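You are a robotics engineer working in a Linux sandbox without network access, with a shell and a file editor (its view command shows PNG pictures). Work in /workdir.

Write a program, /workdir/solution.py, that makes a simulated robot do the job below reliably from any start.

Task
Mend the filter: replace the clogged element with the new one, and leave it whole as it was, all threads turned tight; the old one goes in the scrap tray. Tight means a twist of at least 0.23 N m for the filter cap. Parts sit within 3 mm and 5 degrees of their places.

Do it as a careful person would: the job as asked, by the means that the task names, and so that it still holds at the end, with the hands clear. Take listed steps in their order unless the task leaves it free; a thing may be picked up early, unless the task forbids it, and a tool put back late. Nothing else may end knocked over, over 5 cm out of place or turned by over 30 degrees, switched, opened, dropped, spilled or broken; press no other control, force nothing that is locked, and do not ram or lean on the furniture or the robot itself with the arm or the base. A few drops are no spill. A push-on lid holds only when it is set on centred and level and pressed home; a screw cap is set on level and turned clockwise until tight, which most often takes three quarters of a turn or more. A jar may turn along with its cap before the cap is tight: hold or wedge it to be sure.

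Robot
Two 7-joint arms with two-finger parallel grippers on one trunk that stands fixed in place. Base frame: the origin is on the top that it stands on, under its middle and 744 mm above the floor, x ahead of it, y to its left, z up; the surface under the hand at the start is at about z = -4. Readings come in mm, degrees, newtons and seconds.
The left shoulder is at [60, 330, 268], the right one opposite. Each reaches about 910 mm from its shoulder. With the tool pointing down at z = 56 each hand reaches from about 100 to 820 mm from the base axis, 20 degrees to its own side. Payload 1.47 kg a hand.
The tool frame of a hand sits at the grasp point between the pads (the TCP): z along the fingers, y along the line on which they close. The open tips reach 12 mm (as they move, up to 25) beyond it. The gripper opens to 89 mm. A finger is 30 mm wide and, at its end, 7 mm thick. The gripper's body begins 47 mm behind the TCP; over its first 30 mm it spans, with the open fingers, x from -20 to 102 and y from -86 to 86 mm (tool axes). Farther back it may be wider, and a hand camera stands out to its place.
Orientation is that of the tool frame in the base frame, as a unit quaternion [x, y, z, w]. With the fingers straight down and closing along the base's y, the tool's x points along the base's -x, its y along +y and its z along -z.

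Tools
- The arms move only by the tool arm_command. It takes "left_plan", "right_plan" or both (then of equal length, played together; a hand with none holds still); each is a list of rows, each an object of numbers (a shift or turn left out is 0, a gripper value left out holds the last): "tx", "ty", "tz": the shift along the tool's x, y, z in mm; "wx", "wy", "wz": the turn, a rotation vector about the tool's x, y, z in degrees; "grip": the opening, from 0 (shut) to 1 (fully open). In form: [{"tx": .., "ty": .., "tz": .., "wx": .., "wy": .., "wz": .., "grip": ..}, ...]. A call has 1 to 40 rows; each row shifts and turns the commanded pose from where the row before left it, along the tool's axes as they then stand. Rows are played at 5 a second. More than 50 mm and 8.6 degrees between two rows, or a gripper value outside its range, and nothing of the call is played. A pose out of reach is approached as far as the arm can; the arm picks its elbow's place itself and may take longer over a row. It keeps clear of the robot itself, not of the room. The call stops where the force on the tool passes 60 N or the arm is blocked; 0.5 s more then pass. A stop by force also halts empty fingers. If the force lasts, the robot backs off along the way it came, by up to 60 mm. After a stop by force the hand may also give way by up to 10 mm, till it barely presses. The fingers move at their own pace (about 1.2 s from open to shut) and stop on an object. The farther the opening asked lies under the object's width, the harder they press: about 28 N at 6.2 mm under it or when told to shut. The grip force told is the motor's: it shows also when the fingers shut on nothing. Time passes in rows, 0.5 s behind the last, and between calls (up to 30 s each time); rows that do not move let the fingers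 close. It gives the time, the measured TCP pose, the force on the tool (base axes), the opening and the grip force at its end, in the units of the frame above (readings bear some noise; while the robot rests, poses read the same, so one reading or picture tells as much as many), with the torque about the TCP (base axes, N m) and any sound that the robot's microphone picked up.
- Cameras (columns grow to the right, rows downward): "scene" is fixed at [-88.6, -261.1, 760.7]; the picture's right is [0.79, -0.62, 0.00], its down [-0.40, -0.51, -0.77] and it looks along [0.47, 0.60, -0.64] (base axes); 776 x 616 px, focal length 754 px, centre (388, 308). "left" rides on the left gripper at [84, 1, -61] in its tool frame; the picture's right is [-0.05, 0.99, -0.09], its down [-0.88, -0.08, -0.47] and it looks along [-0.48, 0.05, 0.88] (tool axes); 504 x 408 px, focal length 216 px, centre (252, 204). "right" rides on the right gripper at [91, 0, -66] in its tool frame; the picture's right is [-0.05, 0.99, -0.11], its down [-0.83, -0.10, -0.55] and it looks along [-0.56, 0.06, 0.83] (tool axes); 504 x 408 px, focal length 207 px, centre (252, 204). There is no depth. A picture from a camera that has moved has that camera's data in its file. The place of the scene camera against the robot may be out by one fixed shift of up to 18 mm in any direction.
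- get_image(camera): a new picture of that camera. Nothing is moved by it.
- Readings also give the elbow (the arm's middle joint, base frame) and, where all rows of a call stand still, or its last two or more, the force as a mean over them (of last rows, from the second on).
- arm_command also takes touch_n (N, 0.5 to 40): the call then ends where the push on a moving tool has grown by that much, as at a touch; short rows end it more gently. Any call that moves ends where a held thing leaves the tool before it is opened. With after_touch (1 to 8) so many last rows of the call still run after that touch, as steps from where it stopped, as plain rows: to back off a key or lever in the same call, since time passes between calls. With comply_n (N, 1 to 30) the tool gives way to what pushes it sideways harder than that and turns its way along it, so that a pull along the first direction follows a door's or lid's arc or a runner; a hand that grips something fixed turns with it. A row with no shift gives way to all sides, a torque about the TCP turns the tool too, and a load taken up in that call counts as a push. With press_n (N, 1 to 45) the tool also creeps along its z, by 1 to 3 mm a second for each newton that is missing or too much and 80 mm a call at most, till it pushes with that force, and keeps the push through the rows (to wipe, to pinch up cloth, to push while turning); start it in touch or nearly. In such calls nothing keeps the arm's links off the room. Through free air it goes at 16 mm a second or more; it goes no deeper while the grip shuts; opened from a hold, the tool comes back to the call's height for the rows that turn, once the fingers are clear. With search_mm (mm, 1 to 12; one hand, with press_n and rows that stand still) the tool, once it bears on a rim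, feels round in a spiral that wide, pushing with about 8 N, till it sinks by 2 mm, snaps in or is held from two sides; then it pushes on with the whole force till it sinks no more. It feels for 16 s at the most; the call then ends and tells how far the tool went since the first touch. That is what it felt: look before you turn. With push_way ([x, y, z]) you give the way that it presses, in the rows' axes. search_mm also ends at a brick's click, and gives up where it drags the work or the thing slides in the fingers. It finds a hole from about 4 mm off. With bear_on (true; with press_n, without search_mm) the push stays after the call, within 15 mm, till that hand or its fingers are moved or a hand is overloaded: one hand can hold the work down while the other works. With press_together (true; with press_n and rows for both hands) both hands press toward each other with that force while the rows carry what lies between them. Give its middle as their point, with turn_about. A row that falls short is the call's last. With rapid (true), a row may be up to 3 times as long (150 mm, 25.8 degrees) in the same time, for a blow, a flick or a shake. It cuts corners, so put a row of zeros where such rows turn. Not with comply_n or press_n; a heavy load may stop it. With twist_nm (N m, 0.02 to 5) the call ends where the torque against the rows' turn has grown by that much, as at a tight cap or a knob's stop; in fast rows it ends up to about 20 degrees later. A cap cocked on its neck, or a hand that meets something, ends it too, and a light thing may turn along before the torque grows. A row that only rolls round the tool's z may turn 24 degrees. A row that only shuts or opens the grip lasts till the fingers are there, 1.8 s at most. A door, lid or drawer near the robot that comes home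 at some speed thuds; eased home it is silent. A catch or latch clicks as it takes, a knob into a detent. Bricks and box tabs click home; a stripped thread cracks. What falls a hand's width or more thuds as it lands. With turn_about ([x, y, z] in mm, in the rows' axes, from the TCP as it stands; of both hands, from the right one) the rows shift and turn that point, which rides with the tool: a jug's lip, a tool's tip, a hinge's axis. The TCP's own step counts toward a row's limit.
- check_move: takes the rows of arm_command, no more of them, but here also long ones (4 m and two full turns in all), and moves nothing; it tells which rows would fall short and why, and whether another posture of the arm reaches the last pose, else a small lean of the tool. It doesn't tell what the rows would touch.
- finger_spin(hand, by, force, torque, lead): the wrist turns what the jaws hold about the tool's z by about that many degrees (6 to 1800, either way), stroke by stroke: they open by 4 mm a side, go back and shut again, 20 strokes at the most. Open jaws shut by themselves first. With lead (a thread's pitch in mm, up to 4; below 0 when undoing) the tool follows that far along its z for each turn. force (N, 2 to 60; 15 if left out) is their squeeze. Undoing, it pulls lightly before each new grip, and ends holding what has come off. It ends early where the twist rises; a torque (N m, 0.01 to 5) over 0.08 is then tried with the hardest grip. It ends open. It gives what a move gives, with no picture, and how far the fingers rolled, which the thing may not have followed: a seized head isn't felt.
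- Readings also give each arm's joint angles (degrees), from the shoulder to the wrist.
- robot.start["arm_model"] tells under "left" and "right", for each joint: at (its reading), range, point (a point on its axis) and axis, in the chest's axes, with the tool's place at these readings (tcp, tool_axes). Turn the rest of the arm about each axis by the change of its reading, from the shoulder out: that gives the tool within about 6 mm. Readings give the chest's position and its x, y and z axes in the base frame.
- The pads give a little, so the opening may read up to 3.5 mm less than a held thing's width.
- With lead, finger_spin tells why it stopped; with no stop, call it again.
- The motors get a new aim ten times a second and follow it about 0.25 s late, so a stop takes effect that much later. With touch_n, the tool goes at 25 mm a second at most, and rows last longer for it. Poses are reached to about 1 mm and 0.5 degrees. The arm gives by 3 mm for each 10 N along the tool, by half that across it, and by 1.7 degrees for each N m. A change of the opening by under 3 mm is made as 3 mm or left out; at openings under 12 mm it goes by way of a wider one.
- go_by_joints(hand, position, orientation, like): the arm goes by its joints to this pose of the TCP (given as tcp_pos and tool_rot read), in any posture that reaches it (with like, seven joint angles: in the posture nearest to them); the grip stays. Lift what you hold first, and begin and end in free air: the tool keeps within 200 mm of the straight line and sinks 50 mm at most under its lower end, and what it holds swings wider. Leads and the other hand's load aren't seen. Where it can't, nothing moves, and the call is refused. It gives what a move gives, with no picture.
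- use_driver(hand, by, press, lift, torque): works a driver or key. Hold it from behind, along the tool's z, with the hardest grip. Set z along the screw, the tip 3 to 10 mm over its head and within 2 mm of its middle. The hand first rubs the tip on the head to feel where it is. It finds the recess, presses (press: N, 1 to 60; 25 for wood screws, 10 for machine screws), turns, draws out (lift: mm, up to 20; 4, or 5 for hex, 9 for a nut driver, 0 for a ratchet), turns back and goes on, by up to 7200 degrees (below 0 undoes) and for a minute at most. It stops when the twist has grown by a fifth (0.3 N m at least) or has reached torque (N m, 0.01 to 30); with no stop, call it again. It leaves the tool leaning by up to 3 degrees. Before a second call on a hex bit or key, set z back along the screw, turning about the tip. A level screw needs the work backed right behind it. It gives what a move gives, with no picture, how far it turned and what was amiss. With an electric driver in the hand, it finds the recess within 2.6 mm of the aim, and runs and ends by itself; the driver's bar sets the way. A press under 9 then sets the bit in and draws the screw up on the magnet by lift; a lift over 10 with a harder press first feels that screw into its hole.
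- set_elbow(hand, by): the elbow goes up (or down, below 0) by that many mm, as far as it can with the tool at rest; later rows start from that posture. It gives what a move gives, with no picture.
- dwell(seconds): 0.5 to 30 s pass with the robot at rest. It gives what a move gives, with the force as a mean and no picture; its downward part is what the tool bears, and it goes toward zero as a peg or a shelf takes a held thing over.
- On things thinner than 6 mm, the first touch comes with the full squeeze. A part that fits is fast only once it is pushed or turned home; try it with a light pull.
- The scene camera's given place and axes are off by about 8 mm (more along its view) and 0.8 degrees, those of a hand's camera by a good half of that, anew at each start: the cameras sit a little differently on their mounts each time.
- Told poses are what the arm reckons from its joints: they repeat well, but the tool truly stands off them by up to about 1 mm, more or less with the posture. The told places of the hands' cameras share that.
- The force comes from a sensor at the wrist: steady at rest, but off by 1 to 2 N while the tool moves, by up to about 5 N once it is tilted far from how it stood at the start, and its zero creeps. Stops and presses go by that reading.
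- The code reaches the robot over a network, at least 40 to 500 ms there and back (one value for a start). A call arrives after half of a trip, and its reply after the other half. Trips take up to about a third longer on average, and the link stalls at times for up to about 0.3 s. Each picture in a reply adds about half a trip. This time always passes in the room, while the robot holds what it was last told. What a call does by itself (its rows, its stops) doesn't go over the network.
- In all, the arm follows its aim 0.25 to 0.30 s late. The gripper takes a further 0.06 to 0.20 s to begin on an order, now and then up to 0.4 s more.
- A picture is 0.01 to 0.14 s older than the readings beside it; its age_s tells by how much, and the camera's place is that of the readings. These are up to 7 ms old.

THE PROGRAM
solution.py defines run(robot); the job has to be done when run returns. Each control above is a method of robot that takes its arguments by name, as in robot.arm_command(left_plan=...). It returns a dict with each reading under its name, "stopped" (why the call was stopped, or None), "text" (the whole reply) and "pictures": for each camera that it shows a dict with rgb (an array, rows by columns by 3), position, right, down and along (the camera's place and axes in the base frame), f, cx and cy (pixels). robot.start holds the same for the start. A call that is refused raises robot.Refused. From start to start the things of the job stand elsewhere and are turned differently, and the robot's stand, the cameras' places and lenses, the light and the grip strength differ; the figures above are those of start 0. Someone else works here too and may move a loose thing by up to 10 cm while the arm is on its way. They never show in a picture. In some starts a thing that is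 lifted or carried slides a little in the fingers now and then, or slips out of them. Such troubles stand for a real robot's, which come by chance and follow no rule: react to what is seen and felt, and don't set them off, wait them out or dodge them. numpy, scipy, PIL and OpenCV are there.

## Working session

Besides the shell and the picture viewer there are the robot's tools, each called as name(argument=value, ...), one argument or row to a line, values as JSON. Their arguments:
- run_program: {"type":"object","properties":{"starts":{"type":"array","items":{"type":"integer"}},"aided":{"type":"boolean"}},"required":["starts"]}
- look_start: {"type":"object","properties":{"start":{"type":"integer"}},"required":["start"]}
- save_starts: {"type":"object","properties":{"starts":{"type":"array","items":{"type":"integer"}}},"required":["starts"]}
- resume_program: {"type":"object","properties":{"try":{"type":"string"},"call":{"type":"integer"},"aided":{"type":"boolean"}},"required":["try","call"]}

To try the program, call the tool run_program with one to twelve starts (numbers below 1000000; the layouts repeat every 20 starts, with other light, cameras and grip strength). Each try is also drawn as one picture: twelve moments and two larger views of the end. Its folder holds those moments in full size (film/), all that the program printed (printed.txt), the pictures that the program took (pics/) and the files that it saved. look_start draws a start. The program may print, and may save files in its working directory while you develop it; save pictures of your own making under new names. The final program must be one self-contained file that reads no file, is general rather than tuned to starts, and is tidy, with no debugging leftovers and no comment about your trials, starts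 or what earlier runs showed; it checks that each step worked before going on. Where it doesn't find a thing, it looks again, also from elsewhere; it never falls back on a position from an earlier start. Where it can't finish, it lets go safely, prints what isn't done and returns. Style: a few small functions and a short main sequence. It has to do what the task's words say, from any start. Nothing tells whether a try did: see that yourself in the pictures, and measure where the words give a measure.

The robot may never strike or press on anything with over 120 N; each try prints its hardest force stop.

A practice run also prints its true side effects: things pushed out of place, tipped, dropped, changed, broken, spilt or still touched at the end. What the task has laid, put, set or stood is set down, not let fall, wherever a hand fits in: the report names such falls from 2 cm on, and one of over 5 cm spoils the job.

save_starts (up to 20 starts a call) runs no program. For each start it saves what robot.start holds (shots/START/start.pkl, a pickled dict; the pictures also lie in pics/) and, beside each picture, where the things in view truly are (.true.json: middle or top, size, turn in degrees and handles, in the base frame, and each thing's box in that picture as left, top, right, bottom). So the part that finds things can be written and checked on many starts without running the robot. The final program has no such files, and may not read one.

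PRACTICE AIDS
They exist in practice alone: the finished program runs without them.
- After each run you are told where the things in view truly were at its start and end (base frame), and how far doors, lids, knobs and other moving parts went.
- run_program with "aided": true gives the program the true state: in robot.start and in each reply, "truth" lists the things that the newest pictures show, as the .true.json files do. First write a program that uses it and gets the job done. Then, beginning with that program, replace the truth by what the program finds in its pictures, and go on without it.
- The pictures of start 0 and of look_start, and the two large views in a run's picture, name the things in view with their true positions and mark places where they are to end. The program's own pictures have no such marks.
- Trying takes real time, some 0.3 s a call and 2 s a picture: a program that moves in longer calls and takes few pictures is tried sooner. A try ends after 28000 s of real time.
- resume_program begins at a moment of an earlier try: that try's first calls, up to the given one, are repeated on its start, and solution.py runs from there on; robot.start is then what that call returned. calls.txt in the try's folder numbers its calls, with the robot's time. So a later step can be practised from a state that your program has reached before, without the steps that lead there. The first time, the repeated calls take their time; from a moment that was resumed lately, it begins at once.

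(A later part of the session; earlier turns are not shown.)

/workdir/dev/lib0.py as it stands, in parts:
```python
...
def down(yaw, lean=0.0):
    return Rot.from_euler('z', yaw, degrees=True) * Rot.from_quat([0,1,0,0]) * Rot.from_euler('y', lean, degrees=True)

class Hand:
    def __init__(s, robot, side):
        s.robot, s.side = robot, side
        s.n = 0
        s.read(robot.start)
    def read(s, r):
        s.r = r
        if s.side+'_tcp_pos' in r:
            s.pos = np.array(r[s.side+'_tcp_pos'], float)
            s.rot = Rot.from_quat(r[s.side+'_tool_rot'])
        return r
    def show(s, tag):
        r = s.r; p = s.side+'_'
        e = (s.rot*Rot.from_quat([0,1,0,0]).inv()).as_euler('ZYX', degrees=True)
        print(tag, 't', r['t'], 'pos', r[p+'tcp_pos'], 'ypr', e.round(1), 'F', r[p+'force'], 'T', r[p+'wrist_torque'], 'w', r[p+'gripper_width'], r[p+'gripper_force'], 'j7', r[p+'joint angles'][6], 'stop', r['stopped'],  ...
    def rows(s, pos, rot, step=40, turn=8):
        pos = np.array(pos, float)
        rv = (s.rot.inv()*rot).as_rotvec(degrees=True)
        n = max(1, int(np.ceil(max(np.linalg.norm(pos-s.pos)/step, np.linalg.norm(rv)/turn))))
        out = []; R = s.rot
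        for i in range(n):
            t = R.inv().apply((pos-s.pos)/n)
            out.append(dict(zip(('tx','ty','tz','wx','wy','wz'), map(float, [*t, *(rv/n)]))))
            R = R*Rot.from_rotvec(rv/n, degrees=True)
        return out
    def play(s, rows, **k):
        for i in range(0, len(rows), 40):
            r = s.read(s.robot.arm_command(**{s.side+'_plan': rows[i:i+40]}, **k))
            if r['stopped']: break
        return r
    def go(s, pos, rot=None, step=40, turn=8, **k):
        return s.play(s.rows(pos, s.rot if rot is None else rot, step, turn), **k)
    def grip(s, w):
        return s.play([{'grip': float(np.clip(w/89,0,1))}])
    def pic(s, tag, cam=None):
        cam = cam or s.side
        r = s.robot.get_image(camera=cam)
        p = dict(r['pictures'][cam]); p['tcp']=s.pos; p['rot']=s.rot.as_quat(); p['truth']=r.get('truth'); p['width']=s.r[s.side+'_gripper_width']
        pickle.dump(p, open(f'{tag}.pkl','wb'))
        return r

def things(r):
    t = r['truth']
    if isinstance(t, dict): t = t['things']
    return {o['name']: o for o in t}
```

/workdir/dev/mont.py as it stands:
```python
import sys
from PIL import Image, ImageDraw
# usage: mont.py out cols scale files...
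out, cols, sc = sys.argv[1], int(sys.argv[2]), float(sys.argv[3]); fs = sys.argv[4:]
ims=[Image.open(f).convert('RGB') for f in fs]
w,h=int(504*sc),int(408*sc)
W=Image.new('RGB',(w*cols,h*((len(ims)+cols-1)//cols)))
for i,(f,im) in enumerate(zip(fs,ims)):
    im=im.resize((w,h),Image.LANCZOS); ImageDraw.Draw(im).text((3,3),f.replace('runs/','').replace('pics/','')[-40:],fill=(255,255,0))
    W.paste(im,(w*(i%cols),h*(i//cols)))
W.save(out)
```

View /workdir/pics/t.png

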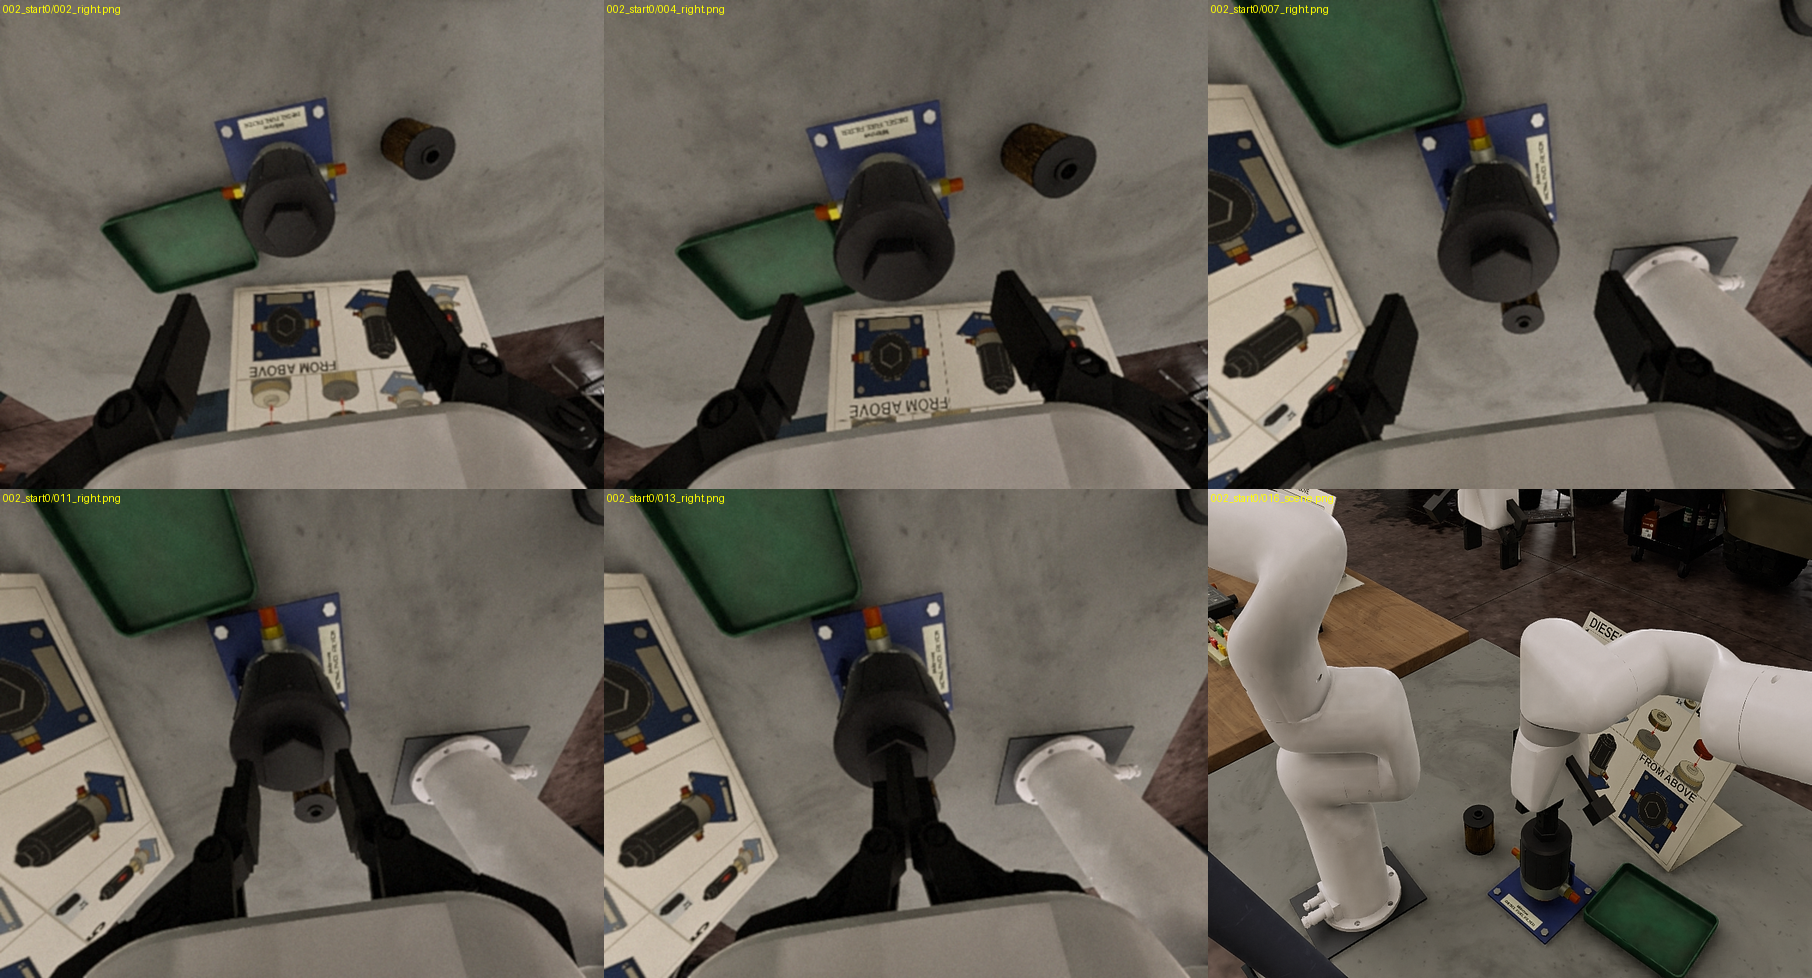

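```bash
cd /workdir && python3 - <<'EOF'
s=open('dev/lib0.py').read()
s=s.replace("""        s.read(robot.start)
""","""        s.read(robot.start); s.sync()
    def sync(s):
        s.cpos, s.crot = s.pos.copy(), s.rot
""")
s=s.replace("rv = (s.rot.inv()*rot)","rv = (s.crot.inv()*rot)").replace("np.linalg.norm(pos-s.pos)/step","np.linalg.norm(pos-s.cpos)/step").replace("R = s.rot\n","R = s.crot\n").replace("apply((pos-s.pos)/n)","apply((pos-s.cpos)/n)")
s=s.replace("""        return s.play(s.rows(pos, s.rot if rot is None else rot, step, turn), **k)
""","""        rot = s.crot if rot is None else rot
        r = s.play(s.rows(pos, rot, step, turn), **k)
        s.cpos, s.crot = np.array(pos, float), rot
        if r['stopped'] or 'press_n' in k or 'comply_n' in k: s.sync()
        return r
""")
s=s.replace("""'stop', r['stopped'], {k:v for k,v in r.items() if not k.startswith(('left_','right_','chest'))""","""'stop', (r['stopped'] or '')[:90], {k:v for k,v in r.items() if not k.startswith(('left_','right_','chest','stopped in','right joints','left joints'))""")
s+='''
def tip(w):
    return 12 + np.sqrt(55**2-(35.465-(88.9-w)/2)**2) - 42.04
'''
open('dev/lib0.py','w').write(s)
EOF
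cat > dev/e2.py <<'EOF'
def run(robot):
    h = Hand(robot, 'right')
    T = things(robot.start)
    c = np.array(T['filter cap']['centre']); top = T['filter cap']['foot_top_z'][1]; yaw = T['filter cap']['yaw']
    y0 = (yaw-90+30)%60-30 - 120
    h.go([c[0], c[1], top+50], down(y0)); h.grip(50)
    z = top+tip(32)-8
    h.go([c[0], c[1], z]); h.show('down')
    for stroke in range(6):
        h.grip(0); h.show('grip')
        for k in range(1,5):
            h.go(h.cpos, down(y0+30*k), turn=10); h.show('turn')
        r = h.pic(f'b{stroke}'); print(things(r)['filter cap'])
        h.go(h.cpos+[0,0,3]); h.show('pull')
        h.go(h.cpos+[0,0,2]); h.show('pull')
        if h.r['right_force'][2] > -4: break
        h.go(h.cpos-[0,0,4]); h.show('back')
        h.grip(55)
        h.go(h.cpos, down(y0), turn=20)
    h.go(h.cpos+[0,0,10], step=3); h.show('lift')
    h.go(h.cpos+[0,0,100], step=10); h.show('lift')
    r = h.pic('c0'); print(r['truth'])
    r = h.pic('c1','scene'); print(r['truth'])
    h.go([250,-100,h.cpos[2]], down(0))
    h.go([250,-100,z-50]); h.show('low')
    h.go([250,-100,z-70], touch_n=3, step=2); h.show('touch')
    h.grip(60)
    h.go([250,-100,250])
    h.grip(89)
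    for i,y in enumerate([0,-90,-180]):
        h.go([c[0], c[1], top+30], down(y))
        r = h.pic(f'd{i}')
    print(r['truth'])
EOF
cat dev/lib0.py dev/e2.py > solution.py
```

```text
(no output)
```

run_program(
  starts=[0],
  aided=true,
)

```text
start 0: the program ran to its end; ended at 108 s after 85 calls; force stops 0; side effects: none; picture: runs/003_start0/film.png
truly, at the start (base frame, mm): new element middle [270.0, 303.0, 32.0], turned -62.0 degrees; filter cap middle [290.0, 160.0, 103.0], turned 177.0 degrees; diesel scrap top [379.0, 22.0, 0.0], turned -79.0 degrees; scrap tray middle [379.0, 22.0, 8.0], turned -79.0 degrees; leaflet middle [578.0, 256.0, 121.0], turned -94.0 degrees
truly, at the end (base frame, mm): new element middle [270.0, 303.0, 32.0], turned -62.0 degrees; filter cap middle [290.0, 160.0, 109.0], turned 178.0 degrees; diesel scrap top [379.0, 22.0, 0.0], turned -79.0 degrees; scrap tray middle [379.0, 22.0, 8.0], turned -79.0 degrees; leaflet middle [578.0, 256.0, 121.0], turned -94.0 degrees
0.01] w 37.5 27.1 j7 -137.4 stop  {}
lift t 84.4 pos [290.0, 160.1, 181.1] ypr [-92.8  -0.1  -0.1] F [-0.2, -0.3, 0.0] T [0.04, -0.03, 0.0] w 54.8 0.1 j7 -21.3 stop  {}
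lift t 87.0 pos [290.1, 159.4, 281.4] ypr [-92.8  -0.1  -0.1] F [-0.3, -0.2, -0.3] T [0.03, -0.04, 0.0] w 54.5 0.0 j7 -21.5 stop  {}
[{'name': 'new element', 'centre': [270.0, 303.0, 32.0], 'size': [51.0, 51.0, 73.0], 'yaw': -62.0, 'tilt': 0, 'foot_top_z': [-4.0, 68.0]}, {'name': 'filter cap', 'centre': [290.0, 160.0, 109.0], 'size': [74.0, 74.0, 93.0], 'yaw': 178.0, 'tilt': 0, 'foot_top_z': [62.0, 155.0]}, {'name': 'diesel scrap', 'top': [379.0, 22.0, 0.0], 'size': [158.0, 118.0], 'yaw': -79.0}, {'name': 'scrap tray', 'centre': [379.0, 22.0, 8.0], 'size': [164.0, 124.0, 24.0], 'yaw': -79.0, 'tilt': 0, 'foot_top_z': [-4.0, 20.0]}, {'name': 'leaflet', 'centre': [578.0, 256.0, 121.0], 'size': [397.0, 182.0, 251.0], 'yaw': -94.0, 'tilt': 0, 'foot_top_z': [-4.0, 246.0]}]
[{'name': 'new element', 'centre': [270.0, 303.0, 32.0], 'size': [51.0, 51.0, 73.0], 'yaw': -62.0, 'tilt': 0, 'foot_top_z': [-4.0, 68.0]}, {'name': 'filter cap', 'centre': [290.0, 160.0, 109.0], 'size': [74.0, 74.0, 93.0], 'yaw': 178.0, 'tilt': 0, 'foot_top_z': [62.0, 155.0]}, {'name': 'diesel scrap', 'top': [379.0, 22.0, 0.0], 'size': [158.0, 118.0], 'yaw': -79.0}, {'name': 'scrap tray', 'centre': [379.0, 22.0, 8.0], 'size': [164.0, 124.0, 24.0], 'yaw': -79.0, 'tilt': 0, 'foot_top_z': [-4.0, 20.0]}, {'name': 'leaflet', 'centre': [578.0, 256.0, 121.0], 'size': [397.0, 182.0, 251.0], 'yaw': -94.0, 'tilt': 0, 'foot_top_z': [-4.0, 246.0]}]
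low t 92.2 pos [250.7, -100.5, 115.3] ypr [ 0.3  0.2 -0.2] F [-0.3, -0.1, 0.0] T [0.03, -0.04, 0.0] w 54.5 0.0 j7 -124.8 stop  {}
touch t 94.8 pos [250.7, -100.2, 94.9] ypr [ 0.3  0.2 -0.2] F [-0.3, -0.2, -0.2] T [0.04, -0.03, 0.01] w 54.5 0.1 j7 -125.0 stop  {}
[{'name': 'new element', 'centre': [270.0, 303.0, 32.0], 'size': [51.0, 51.0, 73.0], 'yaw': -62.0, 'tilt': 0, 'foot_top_z': [-4.0, 68.0]}, {'name': 'filter cap', 'centre': [290.0, 160.0, 109.0], 'size': [74.0, 74.0, 93.0], 'yaw': 178.0, 'tilt': 0, 'foot_top_z': [62.0, 155.0]}, {'name': 'diesel scrap', 'top': [379.0, 22.0, 0.0], 'size': [158.0, 118.0], 'yaw': -79.0}, {'name': 'scrap tray', 'centre': [379.0, 22.0, 8.0], 'size': [164.0, 124.0, 24.0], 'yaw': -79.0, 'tilt': 0, 'foot_top_z': [-4.0, 20.0]}, {'name': 'leaflet', 'centre': [578.0, 256.0, 121.0], 'size': [397.0, 182.0, 251.0], 'yaw': -94.0, 'tilt': 0, 'foot_top_z': [-4.0, 246.0]}]
```

```bash
cd /workdir && cut -c1-170 runs/003_start0/printed.txt | head -58
```

```text
down t 5.5 pos [289.9, 160.0, 166.1] ypr [-93.    0.    0.3] F [-0.2, 0.0, 0.2] T [0.0, -0.03, 0.0] w 50.0 0.2 j7 -20.7 stop  {}
grip t 7.0 pos [290.3, 159.7, 165.5] ypr [-93.1   0.    0.3] F [1.4, 0.0, 0.6] T [0.01, -0.02, -0.02] w 37.5 28.3 j7 -20.7 stop  {}
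turn t 8.2 pos [290.3, 159.7, 165.8] ypr [-63.2  -0.2   0.3] F [1.2, -3.2, 2.2] T [0.15, -0.17, -0.04] w 37.5 28.1 j7 -49.4 stop  {}
turn t 9.4 pos [290.4, 159.7, 166.0] ypr [-33.   -0.2   0.2] F [1.1, -3.9, 2.4] T [0.25, -0.17, -0.05] w 37.5 27.7 j7 -79.6 stop  {}
turn t 10.9 pos [290.5, 159.7, 166.4] ypr [-3.  -0.2  0.2] F [1.2, -3.5, 2.2] T [0.25, -0.14, -0.04] w 37.5 27.9 j7 -108.6 stop  {}
turn t 12.1 pos [290.5, 159.7, 166.7] ypr [27.  -0.1  0.2] F [1.6, -2.9, 2.6] T [0.01, 0.02, -0.04] w 37.5 28.0 j7 -137.7 stop  {}
{'name': 'filter cap', 'centre': [290.0, 160.0, 104.0], 'size': [74.0, 74.0, 93.0], 'yaw': -63.0, 'tilt': 0, 'foot_top_z': [57.0, 150.0]}
pull t 13.1 pos [290.5, 159.7, 166.7] ypr [27.  -0.1  0.2] F [2.9, -0.2, -2.6] T [0.09, -0.03, -0.03] w 37.5 28.0 j7 -137.7 stop  {}
pull t 14.0 pos [290.5, 159.7, 166.7] ypr [27.  -0.1  0.2] F [3.8, 1.7, -6.2] T [0.14, -0.05, -0.04] w 37.5 28.0 j7 -137.7 stop  {}
back t 14.8 pos [290.5, 159.7, 166.7] ypr [27.  -0.1  0.2] F [2.2, -1.7, 0.8] T [0.01, 0.01, -0.03] w 37.5 28.3 j7 -137.7 stop  {}
grip t 20.1 pos [290.5, 160.1, 166.1] ypr [-93.2  -0.1   0.1] F [0.1, -0.3, 0.4] T [0.03, -0.01, 0.0] w 37.5 27.2 j7 -21.2 stop  {}
turn t 21.3 pos [290.4, 160.1, 166.4] ypr [-62.9  -0.1   0.1] F [0.0, -0.1, 0.5] T [0.0, -0.01, 0.0] w 37.5 27.0 j7 -50.4 stop  {}
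turn t 22.6 pos [290.3, 160.0, 166.6] ypr [-32.8  -0.1   0. ] F [0.1, -0.2, 0.3] T [0.01, 0.01, -0.04] w 37.5 27.3 j7 -79.5 stop  {}
turn t 24.0 pos [290.3, 159.8, 167.0] ypr [-2.7 -0.1  0. ] F [-0.4, -1.1, 2.8] T [-0.01, 0.0, -0.05] w 37.5 27.1 j7 -108.5 stop  {}
turn t 25.2 pos [290.3, 159.6, 167.2] ypr [26.9 -0.1 -0. ] F [-0.5, -1.0, 3.1] T [-0.02, 0.02, -0.04] w 37.5 27.1 j7 -137.9 stop  {}
{'name': 'filter cap', 'centre': [290.0, 160.0, 105.0], 'size': [74.0, 74.0, 93.0], 'yaw': 57.0, 'tilt': 0, 'foot_top_z': [58.0, 151.0]}
pull t 26.2 pos [290.3, 159.6, 167.2] ypr [27.  -0.1 -0. ] F [1.0, 1.7, -3.7] T [0.06, -0.02, 0.02] w 37.5 26.7 j7 -138.0 stop  {}
pull t 27.1 pos [290.3, 159.6, 167.2] ypr [26.9 -0.1 -0. ] F [2.4, 2.0, -8.0] T [0.12, -0.04, 0.04] w 37.5 27.2 j7 -137.9 stop  {}
back t 27.9 pos [290.3, 159.6, 167.2] ypr [26.9 -0.1 -0. ] F [0.3, -0.8, -1.0] T [-0.02, 0.02, 0.0] w 37.5 27.1 j7 -137.9 stop  {}
grip t 33.1 pos [290.5, 159.9, 167.4] ypr [-92.9   0.    0. ] F [1.2, 0.0, 0.4] T [0.01, -0.01, -0.01] w 37.5 27.1 j7 -21.1 stop  {}
turn t 34.3 pos [290.4, 160.0, 167.7] ypr [-62.7   0.    0. ] F [0.6, -0.3, 0.2] T [-0.01, -0.01, -0.04] w 37.5 27.7 j7 -50.2 stop  {}
turn t 35.5 pos [290.4, 159.9, 167.9] ypr [-33.   0.   0.] F [-0.1, -0.9, 1.9] T [-0.03, 0.02, -0.05] w 37.5 27.6 j7 -79.8 stop  {}
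turn t 37.0 pos [290.4, 159.9, 168.2] ypr [-2.7  0.   0. ] F [-0.4, -0.7, 2.9] T [0.0, 0.02, -0.05] w 37.5 28.0 j7 -108.9 stop  {}
turn t 38.2 pos [290.3, 159.6, 168.1] ypr [27.   0.  -0.1] F [0.5, -2.0, 3.4] T [0.0, 0.0, -0.05] w 37.5 28.0 j7 -137.5 stop  {}
{'name': 'filter cap', 'centre': [290.0, 160.0, 106.0], 'size': [74.0, 74.0, 93.0], 'yaw': 177.0, 'tilt': 0, 'foot_top_z': [59.0, 152.0]}
pull t 39.2 pos [290.2, 159.6, 168.1] ypr [27.   0.  -0.1] F [2.5, 0.3, -2.9] T [0.05, -0.04, 0.01] w 37.5 27.8 j7 -137.5 stop  {}
pull t 40.0 pos [290.2, 159.6, 168.1] ypr [27.   0.  -0.1] F [3.4, 2.1, -6.4] T [0.11, -0.07, 0.0] w 37.5 27.9 j7 -137.5 stop  {}
back t 40.9 pos [290.2, 159.6, 168.1] ypr [27.   0.  -0.1] F [2.0, -1.6, 0.1] T [0.02, 0.0, 0.01] w 37.5 27.8 j7 -137.5 stop  {}
grip t 45.6 pos [290.6, 159.9, 168.3] ypr [-93.    0.1  -0.1] F [1.9, -1.9, 0.4] T [0.02, 0.02, 0.02] w 37.5 27.3 j7 -21.5 stop  {}
turn t 46.9 pos [290.6, 160.0, 168.6] ypr [-62.9   0.1  -0.1] F [1.6, -1.9, 0.5] T [0.02, -0.02, -0.05] w 37.5 27.0 j7 -50.6 stop  {}
turn t 48.1 pos [290.5, 160.0, 168.8] ypr [-32.8   0.   -0.3] F [0.4, -1.6, 2.4] T [0.0, 0.0, -0.02] w 37.5 27.4 j7 -79.6 stop  {}
turn t 49.5 pos [290.4, 159.7, 169.1] ypr [-2.7  0.1 -0.2] F [0.0, -1.3, 2.9] T [0.0, 0.0, -0.05] w 37.5 26.7 j7 -108.5 stop  {}
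turn t 50.8 pos [290.4, 159.7, 169.4] ypr [26.8  0.2 -0.2] F [0.1, -1.8, 3.0] T [0.01, -0.02, -0.04] w 37.5 27.1 j7 -137.8 stop  {}
{'name': 'filter cap', 'centre': [290.0, 160.0, 107.0], 'size': [74.0, 74.0, 93.0], 'yaw': -63.0, 'tilt': 0, 'foot_top_z': [60.0, 153.0]}
pull t 51.8 pos [290.4, 159.7, 169.4] ypr [27.   0.1 -0.2] F [2.4, 0.2, -2.6] T [0.08, -0.04, 0.03] w 37.5 26.9 j7 -137.9 stop  {}
pull t 52.6 pos [290.3, 159.6, 169.4] ypr [27.   0.1 -0.2] F [3.2, 2.0, -6.2] T [0.14, -0.08, 0.03] w 37.5 27.2 j7 -137.9 stop  {}
back t 53.5 pos [290.4, 159.7, 169.4] ypr [27.   0.1 -0.2] F [1.8, -1.6, 0.4] T [0.02, -0.03, 0.04] w 37.5 26.6 j7 -137.9 stop  {}
grip t 58.7 pos [290.5, 159.8, 169.1] ypr [-93.    0.2  -0. ] F [0.2, -0.2, 0.1] T [0.03, -0.02, -0.03] w 37.5 27.1 j7 -21.0 stop  {}
turn t 60.0 pos [290.4, 159.8, 169.3] ypr [-63.1   0.    0. ] F [0.2, -0.5, 0.4] T [-0.02, -0.02, 0.02] w 37.5 26.9 j7 -49.9 stop  {}
turn t 61.2 pos [290.4, 159.8, 169.6] ypr [-32.9   0.1  -0.1] F [-0.2, -0.3, 0.4] T [0.0, -0.05, 0.0] w 37.5 27.5 j7 -80.0 stop  {}
turn t 62.7 pos [290.2, 159.8, 169.6] ypr [-2.9  0.1 -0.1] F [-0.1, -0.2, 0.4] T [-0.02, -0.04, 0.0] w 37.5 26.6 j7 -108.9 stop  {}
turn t 63.9 pos [290.3, 159.7, 169.8] ypr [27.   0.1 -0.1] F [-0.8, -1.0, 2.8] T [0.0, -0.02, -0.04] w 37.5 27.6 j7 -137.7 stop  {}
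{'name': 'filter cap', 'centre': [290.0, 160.0, 108.0], 'size': [74.0, 74.0, 93.0], 'yaw': 57.0, 'tilt': 0, 'foot_top_z': [61.0, 154.0]}
pull t 64.9 pos [290.2, 159.7, 169.8] ypr [27.   0.1 -0.1] F [2.1, 0.0, -3.6] T [0.07, -0.05, 0.04] w 37.5 27.1 j7 -137.6 stop  {}
pull t 65.7 pos [290.2, 159.7, 169.9] ypr [27.   0.1 -0.1] F [2.5, 2.4, -7.9] T [0.12, -0.07, 0.01] w 37.5 27.2 j7 -137.6 stop  {}
back t 66.6 pos [290.2, 159.7, 169.8] ypr [26.9  0.1 -0.1] F [1.9, -2.2, -0.9] T [0.01, 0.0, 0.03] w 37.5 27.1 j7 -137.6 stop  {}
grip t 71.9 pos [290.5, 159.9, 170.6] ypr [-92.9  -0.   -0.2] F [0.1, -0.3, 0.2] T [0.04, -0.04, 0.04] w 37.5 26.8 j7 -21.7 stop  {}
turn t 73.1 pos [290.5, 160.0, 170.8] ypr [-62.9  -0.1  -0.1] F [-0.2, -1.1, 2.6] T [-0.03, -0.03, -0.04] w 37.5 27.2 j7 -50.7 stop  {}
turn t 74.3 pos [290.4, 160.0, 171.1] ypr [-32.6  -0.   -0.1] F [-0.4, -1.1, 2.7] T [0.01, -0.01, -0.05] w 37.5 27.3 j7 -79.9 stop  {}
turn t 75.8 pos [290.3, 159.9, 171.3] ypr [-2.9 -0.  -0.1] F [0.0, -1.3, 2.9] T [0.0, 0.0, -0.04] w 37.5 27.4 j7 -108.5 stop  {}
turn t 77.0 pos [290.3, 159.8, 171.5] ypr [27.2  0.  -0.1] F [-0.5, -1.1, 3.1] T [-0.01, -0.02, -0.05] w 37.5 26.8 j7 -137.5 stop  {}
{'name': 'filter cap', 'centre': [290.0, 160.0, 109.0], 'size': [74.0, 74.0, 93.0], 'yaw': 178.0, 'tilt': 0, 'foot_top_z': [62.0, 155.0]}
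pull t 78.0 pos [290.3, 159.8, 171.5] ypr [27.1  0.  -0.1] F [1.7, 0.8, -3.3] T [0.07, -0.08, 0.04] w 37.5 27.5 j7 -137.4 stop  {}
pull t 78.8 pos [290.3, 159.8, 171.5] ypr [27.1  0.  -0.1] F [2.1, 2.0, -6.5] T [0.09, -0.11, 0.02] w 37.5 26.9 j7 -137.4 stop  {}
back t 79.7 pos [290.3, 159.8, 171.5] ypr [27.1  0.  -0.1] F [0.3, -0.7, -0.9] T [-0.01, -0.04, 0.01] w 37.5 27.1 j7 -137.4 stop  {}
lift t 84.4 pos [290.0, 160.1, 181.1] ypr [-92.8  -0.1  -0.1] F [-0.2, -0.3, 0.0] T [0.04, -0.03, 0.0] w 54.8 0.1 j7 -21.3 stop  {}
lift t 87.0 pos [290.1, 159.4, 281.4] ypr [-92.8  -0.1  -0.1] F [-0.3, -0.2, -0.3] T [0.03, -0.04, 0.0] w 54.5 0.0 j7 -21.5 stop  {}
[{'name': 'new element', 'centre': [270.0, 303.0, 32.0], 'size': [51.0, 51.0, 73.0], 'yaw': -62.0, 'tilt': 0, 'foot_top_z': [-4.0, 68.0]}, {'name': 'filter cap', 'centre'
```

```bash
cd /workdir && cat >> dev/lib0.py <<'EOF'
def pt(r, skip=('leaflet','scrap tray','diesel scrap')):
    for n,o in things(r).items():
        if n not in skip: print('   ', n, *[o[k] for k in o if k not in('name','box')])
EOF
cat > dev/e3.py <<'EOF'
def run(robot):
    h = Hand(robot, 'right')
    T = things(robot.start)
    c = np.array(T['filter cap']['centre']); top = T['filter cap']['foot_top_z'][1]; yaw = T['filter cap']['yaw']
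    y0 = (yaw-90+30)%60-30 - 60
    h.go([c[0], c[1], top+50], down(y0)); h.grip(50)
    z = top+tip(37)-9
    h.go([c[0], c[1], z]); h.show('down')
    for k in range(3):
        r = h.read(robot.finger_spin(hand='right', by=-720, force=30, lead=-3)); h.sync(); h.show('spin'); print(r['text'].split('\n')[-2:])
        pt(h.pic(f'b{k}'))
        if r['right_gripper_force']>10: break
    h.go(h.cpos+[0,0,10], step=3, touch_n=10); h.show('lift')
    if h.r['stopped']: return
    h.go(h.cpos+[0,0,100], step=10); h.show('lift')
    r = h.pic('c0'); pt(r)
    r = h.pic('c1','scene'); pt(r)
    h.go([250,-100,h.cpos[2]], down(0))
    h.go([250,-100,z-50]); h.show('low')
    h.go([250,-100,z-70], touch_n=3, step=2); h.show('touch')
    h.grip(60)
    h.go([250,-100,250])
    h.grip(89)
    for i,y in enumerate([0,-90,-180]):
        h.go([c[0], c[1], top+30], down(y))
        r = h.pic(f'd{i}')
    pt(r)
EOF
cat dev/lib0.py dev/e3.py > solution.py
```

```text
(no output)
```

run_program(
  starts=[0],
  aided=true,
)

```text
start 0: the program ran to its end; ended at 103 s after 23 calls; force stops 0; side effects: none; picture: runs/004_start0/film.png
truly, at the start (base frame, mm): new element middle [270.0, 303.0, 32.0], turned -62.0 degrees; filter cap middle [290.0, 160.0, 103.0], turned 177.0 degrees; diesel scrap top [379.0, 22.0, 0.0], turned -79.0 degrees; scrap tray middle [379.0, 22.0, 8.0], turned -79.0 degrees; leaflet middle [578.0, 256.0, 121.0], turned -94.0 degrees
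truly, at the end (base frame, mm): new element middle [270.0, 303.0, 32.0], turned -62.0 degrees; strainer middle [290.0, 160.0, 111.0], turned -83.0 degrees; retainer middle [290.0, 160.0, 121.0], turned -83.0 degrees; filter cap middle [250.0, -100.0, 42.0], turned -149.0 degrees; clogged element middle [290.0, 160.0, 72.0], turned -83.0 degrees; diesel scrap top [379.0, 22.0, 0.0], turned -79.0 degrees; scrap tray middle [379.0, 22.0, 8.0], turned -79.0 degrees; leaflet middle [578.0, 256.0, 121.0], turned -94.0 degrees
8, 170.2] ypr [-32.8  -0.2  -0.3] F [-0.3, -0.1, 0.1] T [0.02, -0.04, -0.01] w 55.5 0.2 j7 -74.9 stop  {'fingers rolled': -720.0, 'strokes': 5}
['fingers rolled: -720.0', 'strokes: 5']
    new element [270.0, 303.0, 32.0] [51.0, 51.0, 73.0] -62.0 0 [-4.0, 68.0]
    filter cap [290.0, 160.0, 109.0] [74.0, 74.0, 93.0] 177.0 0 [62.0, 155.0]
spin t 79.7 pos [290.4, 160.2, 177.0] ypr [77.2  0.5 -0.2] F [-0.1, -0.1, -0.8] T [0.02, -0.01, 0.0] w 37.5 27.7 j7 -175.6 stop it has come off its thread and is still held {'fingers rolled': -110.0, 'strokes': 2}
['strokes: 2', 'stopped: it has come off its thread and is still held']
    new element [270.0, 303.0, 32.0] [51.0, 51.0, 73.0] -62.0 0 [-4.0, 68.0]
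    filter cap [290.0, 160.0, 115.0] [74.0, 74.0, 93.0] -73.0 0 [68.0, 162.0]
lift t 81.3 pos [290.6, 160.5, 186.2] ypr [77.3  0.5 -0.3] F [-0.2, -0.1, -0.9] T [0.02, -0.02, 0.0] w 37.5 28.0 j7 -175.4 stop  {}
lift t 83.9 pos [290.1, 160.5, 286.9] ypr [77.2  0.4 -0.1] F [-0.4, -0.2, -0.7] T [0.04, -0.05, 0.01] w 37.5 28.3 j7 -175.9 stop  {}
    new element [270.0, 303.0, 32.0] [51.0, 51.0, 73.0] -62.0 0 [-4.0, 68.0]
    strainer [290.0, 160.0, 111.0] [45.0, 45.0, 16.0] -83.0 0 [103.0, 119.0]
    filter cap [290.0, 160.0, 225.0] [74.0, 74.0, 93.0] -73.0 0 [178.0, 272.0]
    clogged element [290.0, 160.0, 72.0] [51.0, 51.0, 73.0] -83.0 0 [35.0, 108.0]
    new element [270.0, 303.0, 32.0] [51.0, 51.0, 73.0] -62.0 0 [-4.0, 68.0]
    strainer [290.0, 160.0, 111.0] [45.0, 45.0, 16.0] -83.0 0 [103.0, 119.0]
    retainer [290.0, 160.0, 121.0] [34.0, 34.0, 12.0] -83.0 0 [115.0, 127.0]
    filter cap [290.0, 160.0, 225.0] [74.0, 74.0, 93.0] -73.0 0 [178.0, 272.0]
    clogged element [290.0, 160.0, 72.0] [51.0, 51.0, 73.0] -83.0 0 [35.0, 108.0]
low t 88.5 pos [249.9, -100.2, 114.1] ypr [ 0.3 -0.   0.2] F [-0.4, -0.1, -0.7] T [0.02, -0.05, 0.01] w 37.5 28.1 j7 -100.9 stop  {}
touch t 90.5 pos [250.3, -99.7, 104.3] ypr [ 0.3 -0.   0.1] F [-0.3, 0.0, 0.2] T [-0.02, -0.03, 0.01] w 37.5 27.5 j7 -100.8 stop stopped in row 7 (right hand): the force on the tool changed by as much as was asked; the  {}
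    new element [270.0, 303.0, 32.0] [51.0, 51.0, 73.0] -62.0 0 [-4.0, 68.0]
    strainer [290.0, 160.0, 111.0] [45.0, 45.0, 16.0] -83.0 0 [103.0, 119.0]
    retainer [290.0, 160.0, 121.0] [34.0, 34.0, 12.0] -83.0 0 [115.0, 127.0]
    filter cap [250.0, -100.0, 42.0] [74.0, 74.0, 93.0] -149.0 0 [-4.0, 89.0]
    clogged element [290.0, 160.0, 72.0] [51.0, 51.0, 73.0] -83.0 0 [35.0, 108.0]
```

```bash
cd /workdir && ls runs/004_start0/pics/*.png; python3 dev/mont.py pics/t.png 3 1.3 $(ls runs/004_start0/pics/*.png | tail -6)
```

```text
runs/004_start0/pics/000_left.png
runs/004_start0/pics/000_right.png
runs/004_start0/pics/000_scene.png
runs/004_start0/pics/007_right.png
runs/004_start0/pics/010_right.png
runs/004_start0/pics/013_right.png
runs/004_start0/pics/014_scene.png
runs/004_start0/pics/024_right.png
runs/004_start0/pics/026_right.png
runs/004_start0/pics/029_right.png
```

View /workdir/pics/t.png

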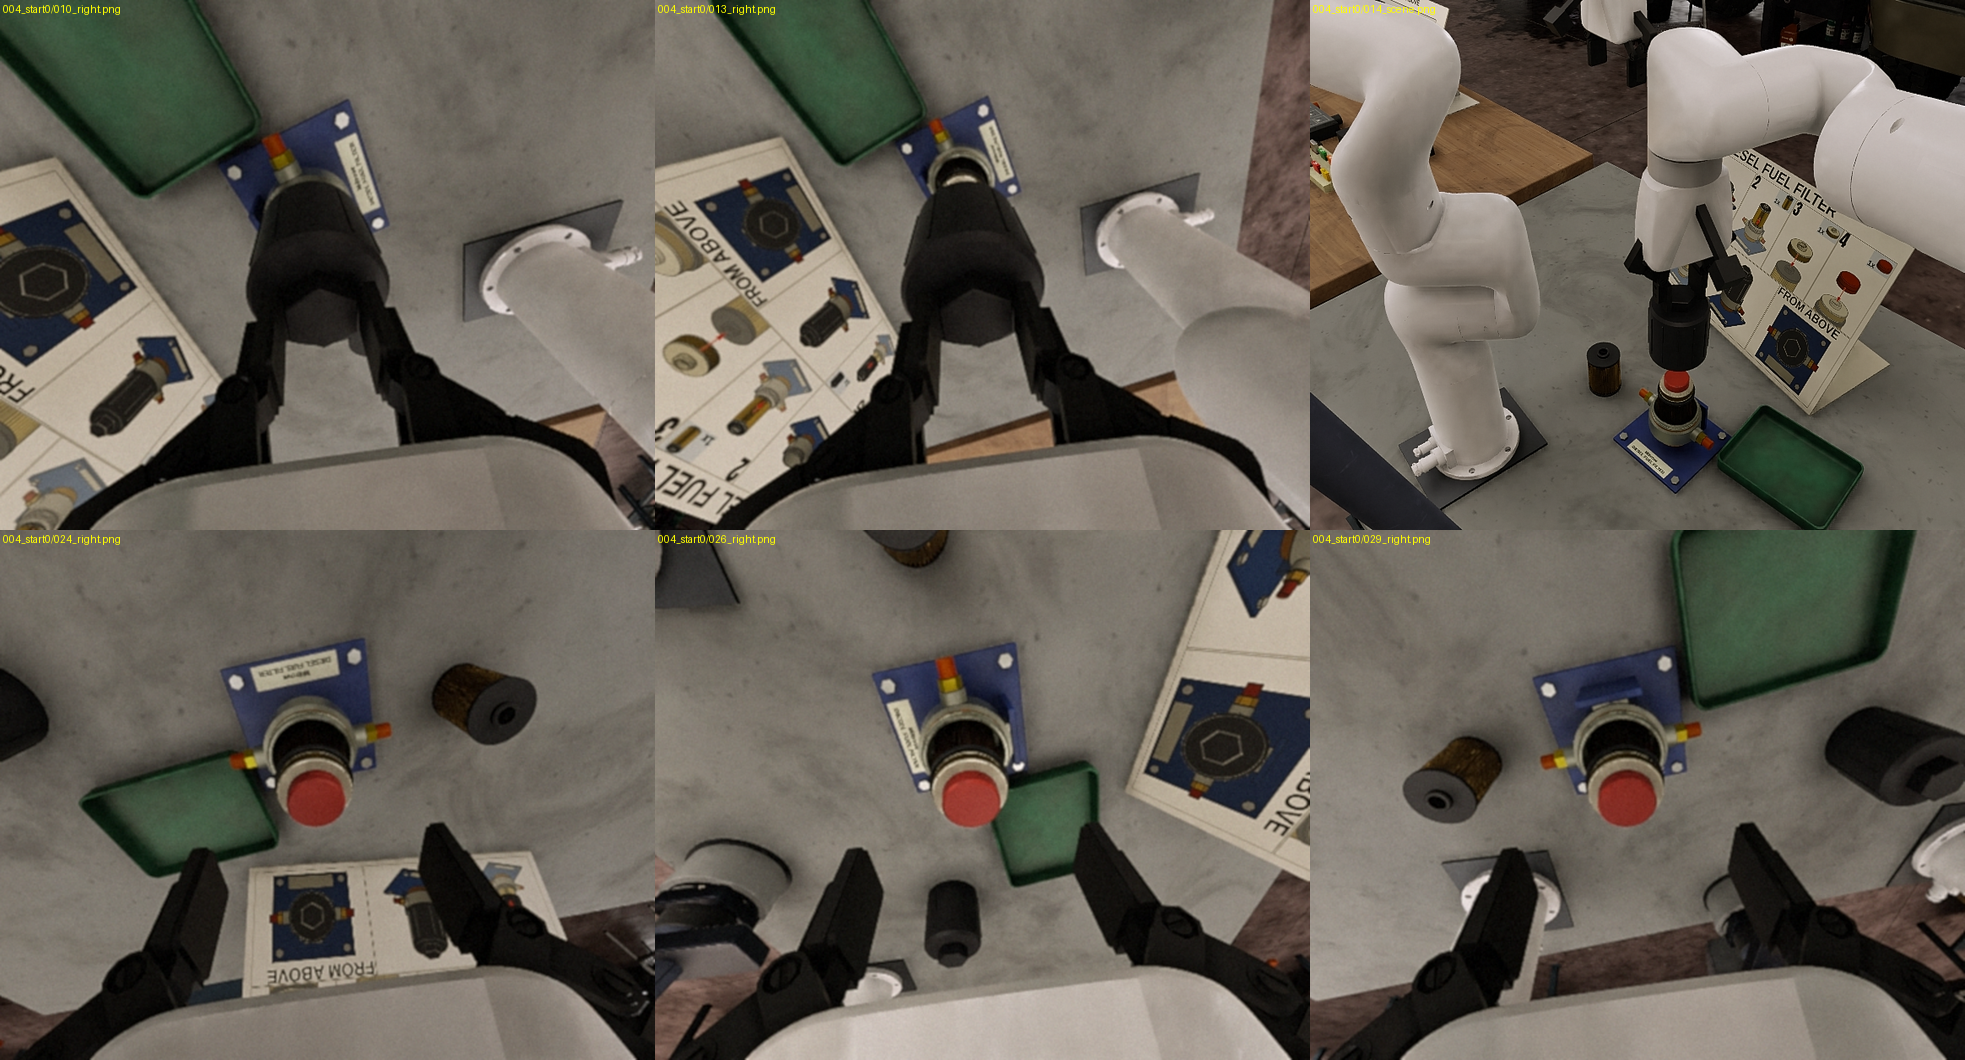

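```bash
cd /workdir && tail -2 runs/004_start0/calls.txt; cat > dev/e4.py <<'EOF'
def take(h, xy, tipz, d, tag, yaw=-30):
    z = tipz+tip(d)
    h.go([*xy, max(h.cpos[2],200)], down(yaw)); h.grip(d+16)
    h.go([*xy, z+20]); h.go([*xy, z], step=4, touch_n=4); h.show('at')
    h.grip(0); h.show('grip '+tag)
    h.go([*xy, z+3], step=1); h.show('lift3')
    h.go([*xy, z+10], step=2); h.show('lift10'); pt(h.pic(tag+'_lift'))
    h.go([*xy, 220], step=15); h.show('up'); pt(h.pic(tag+'_held'))
def put(h, xy, z, d, tag):
    h.go([*xy, h.cpos[2]])
    h.go([*xy, z+10]); h.pic(tag+'_over'); h.go([*xy, z-5], step=1.5, touch_n=3); h.show('put '+tag)
    h.grip(d+16); h.go([*xy, z+30]); pt(h.pic(tag+'_put')); h.go([*xy, 220])
def run(robot):
    h = Hand(robot, 'right')
    c = [290.3,159.8]
    take(h, c, 117, 34, 'ret'); put(h, [400,-120], -2+tip(34), 34, 'ret')
    h.go([*c, 220]); h.go([*c, 160]); h.grip(89); h.pic('s1')
    take(h, c, 105, 45, 'str'); put(h, [380,-200], -2+tip(45), 45, 'str')
    h.go([*c, 220]); h.go([*c, 150]); h.grip(89); h.pic('s2')
    take(h, c, 80, 51, 'old'); put(h, [379,22], 45+tip(51), 51, 'old')
    h.go([*c, 220]); h.grip(89); h.go([*c, 120]); h.pic('s3'); h.go([c[0]+50,c[1]-30,120]); h.pic('s4'); h.go([*c,120], down(-120)); h.pic('s5'); h.go([*c, 220])
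    take(h, [270,303], 41, 51, 'new')
EOF
cat dev/lib0.py dev/e4.py > solution.py
```

```text
22 103.0 s arm_command
23 103.1 s get_image
```

resume_program(
  try="004_start0",
  call=23,
  aided=true,
)

```text
start 0: the program ran to its end; ended at 211 s after 81 calls; force stops 0; side effects: diesel element is still touched; picture: runs/005_start0/film.png
truly, at the start (base frame, mm): new element middle [270.0, 303.0, 32.0], turned -62.0 degrees; filter cap middle [290.0, 160.0, 103.0], turned 177.0 degrees; diesel scrap top [379.0, 22.0, 0.0], turned -79.0 degrees; scrap tray middle [379.0, 22.0, 8.0], turned -79.0 degrees; leaflet middle [578.0, 256.0, 121.0], turned -94.0 degrees
truly, at the end (base frame, mm): new element middle [270.0, 303.0, 189.0], turned -62.0 degrees; strainer middle [380.0, -200.0, 4.0], turned -83.0 degrees; retainer middle [401.0, -120.0, 2.0], turned -83.0 degrees; filter cap middle [250.0, -100.0, 42.0], turned -149.0 degrees; clogged element middle [379.0, 22.0, 36.0], turned -82.0 degrees; diesel scrap top [380.0, 23.0, 0.0], turned -79.0 degrees; leaflet middle [578.0, 256.0, 121.0], turned -94.0 degrees; scrap tray middle [380.0, 23.0, 8.0], turned -79.0 degrees
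, 89.0]
    clogged element [291.0, 160.0, 82.0] [51.0, 51.0, 73.0] -83.0 0 [46.0, 119.0]
up t 175.1 pos [291.3, 160.4, 219.0] ypr [-30.1  -0.1  -0.2] F [-0.3, -0.8, -0.4] T [0.13, -0.04, 0.0] w 50.5 27.5 j7 -102.8 stop  {}
    new element [270.0, 303.0, 32.0] [51.0, 51.0, 73.0] -62.0 0 [-4.0, 68.0]
    strainer [380.0, -200.0, 4.0] [45.0, 45.0, 16.0] -83.0 0 [-4.0, 12.0]
    retainer [401.0, -120.0, 2.0] [34.0, 34.0, 12.0] -83.0 0 [-4.0, 8.0]
    filter cap [250.0, -100.0, 42.0] [74.0, 74.0, 93.0] -149.0 0 [-4.0, 89.0]
    clogged element [291.0, 161.0, 189.0] [51.0, 51.0, 73.0] -82.0 0 [153.0, 226.0]
put old t 181.1 pos [380.0, 21.7, 65.7] ypr [-30.1  -0.   -0.1] F [-0.3, -0.6, 0.2] T [0.13, -0.06, 0.01] w 50.5 26.8 j7 -126.7 stop stopped in row 10 (right hand): the force on the tool changed by as much as was asked; the {}
    new element [270.0, 303.0, 32.0] [51.0, 51.0, 73.0] -62.0 0 [-4.0, 68.0]
    strainer [380.0, -200.0, 4.0] [45.0, 45.0, 16.0] -83.0 0 [-4.0, 12.0]
    retainer [401.0, -120.0, 2.0] [34.0, 34.0, 12.0] -83.0 0 [-4.0, 8.0]
    filter cap [250.0, -100.0, 42.0] [74.0, 74.0, 93.0] -149.0 0 [-4.0, 89.0]
    clogged element [379.0, 22.0, 36.0] [51.0, 51.0, 73.0] -82.0 0 [0.0, 72.0]
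at t 202.9 pos [269.5, 303.2, 63.0] ypr [-30.3  -0.1  -0.2] F [-0.6, -0.6, 0.1] T [0.1, -0.07, 0.0] w 66.8 0.1 j7 -89.4 stop  {}
grip new t 204.9 pos [269.6, 303.4, 63.5] ypr [-30.3  -0.1  -0.1] F [-0.5, -0.7, 0.4] T [0.12, -0.07, 0.0] w 50.8 27.1 j7 -89.4 stop  {}
lift3 t 206.3 pos [269.5, 303.3, 66.6] ypr [-30.3  -0.1  -0.1] F [-0.6, -0.6, -0.3] T [0.1, -0.08, 0.0] w 50.8 27.2 j7 -89.4 stop  {}
lift10 t 207.8 pos [269.7, 303.2, 74.2] ypr [-30.3  -0.1  -0.1] F [-0.5, -0.9, -0.4] T [0.14, -0.06, 0.01] w 50.8 27.3 j7 -88.5 stop  {}
    new element [270.0, 303.0, 43.0] [51.0, 51.0, 73.0] -62.0 0 [6.0, 79.0]
    strainer [380.0, -200.0, 4.0] [45.0, 45.0, 16.0] -83.0 0 [-4.0, 12.0]
    filter cap [250.0, -100.0, 42.0] [74.0, 74.0, 93.0] -149.0 0 [-4.0, 89.0]
up t 210.6 pos [269.8, 303.3, 220.2] ypr [-30.3  -0.1  -0.2] F [-0.5, -0.6, -0.4] T [0.11, -0.06, 0.0] w 50.8 27.1 j7 -87.5 stop  {}
    new element [270.0, 303.0, 189.0] [51.0, 51.0, 73.0] -62.0 0 [153.0, 225.0]
    strainer [380.0, -200.0, 4.0] [45.0, 45.0, 16.0] -83.0 0 [-4.0, 12.0]
    retainer [401.0, -120.0, 2.0] [34.0, 34.0, 12.0] -83.0 0 [-4.0, 8.0]
    filter cap [250.0, -100.0, 42.0] [74.0, 74.0, 93.0] -149.0 0 [-4.0, 89.0]
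    clogged element [379.0, 22.0, 36.0] [51.0, 51.0, 73.0] -82.0 0 [0.0, 72.0]
```

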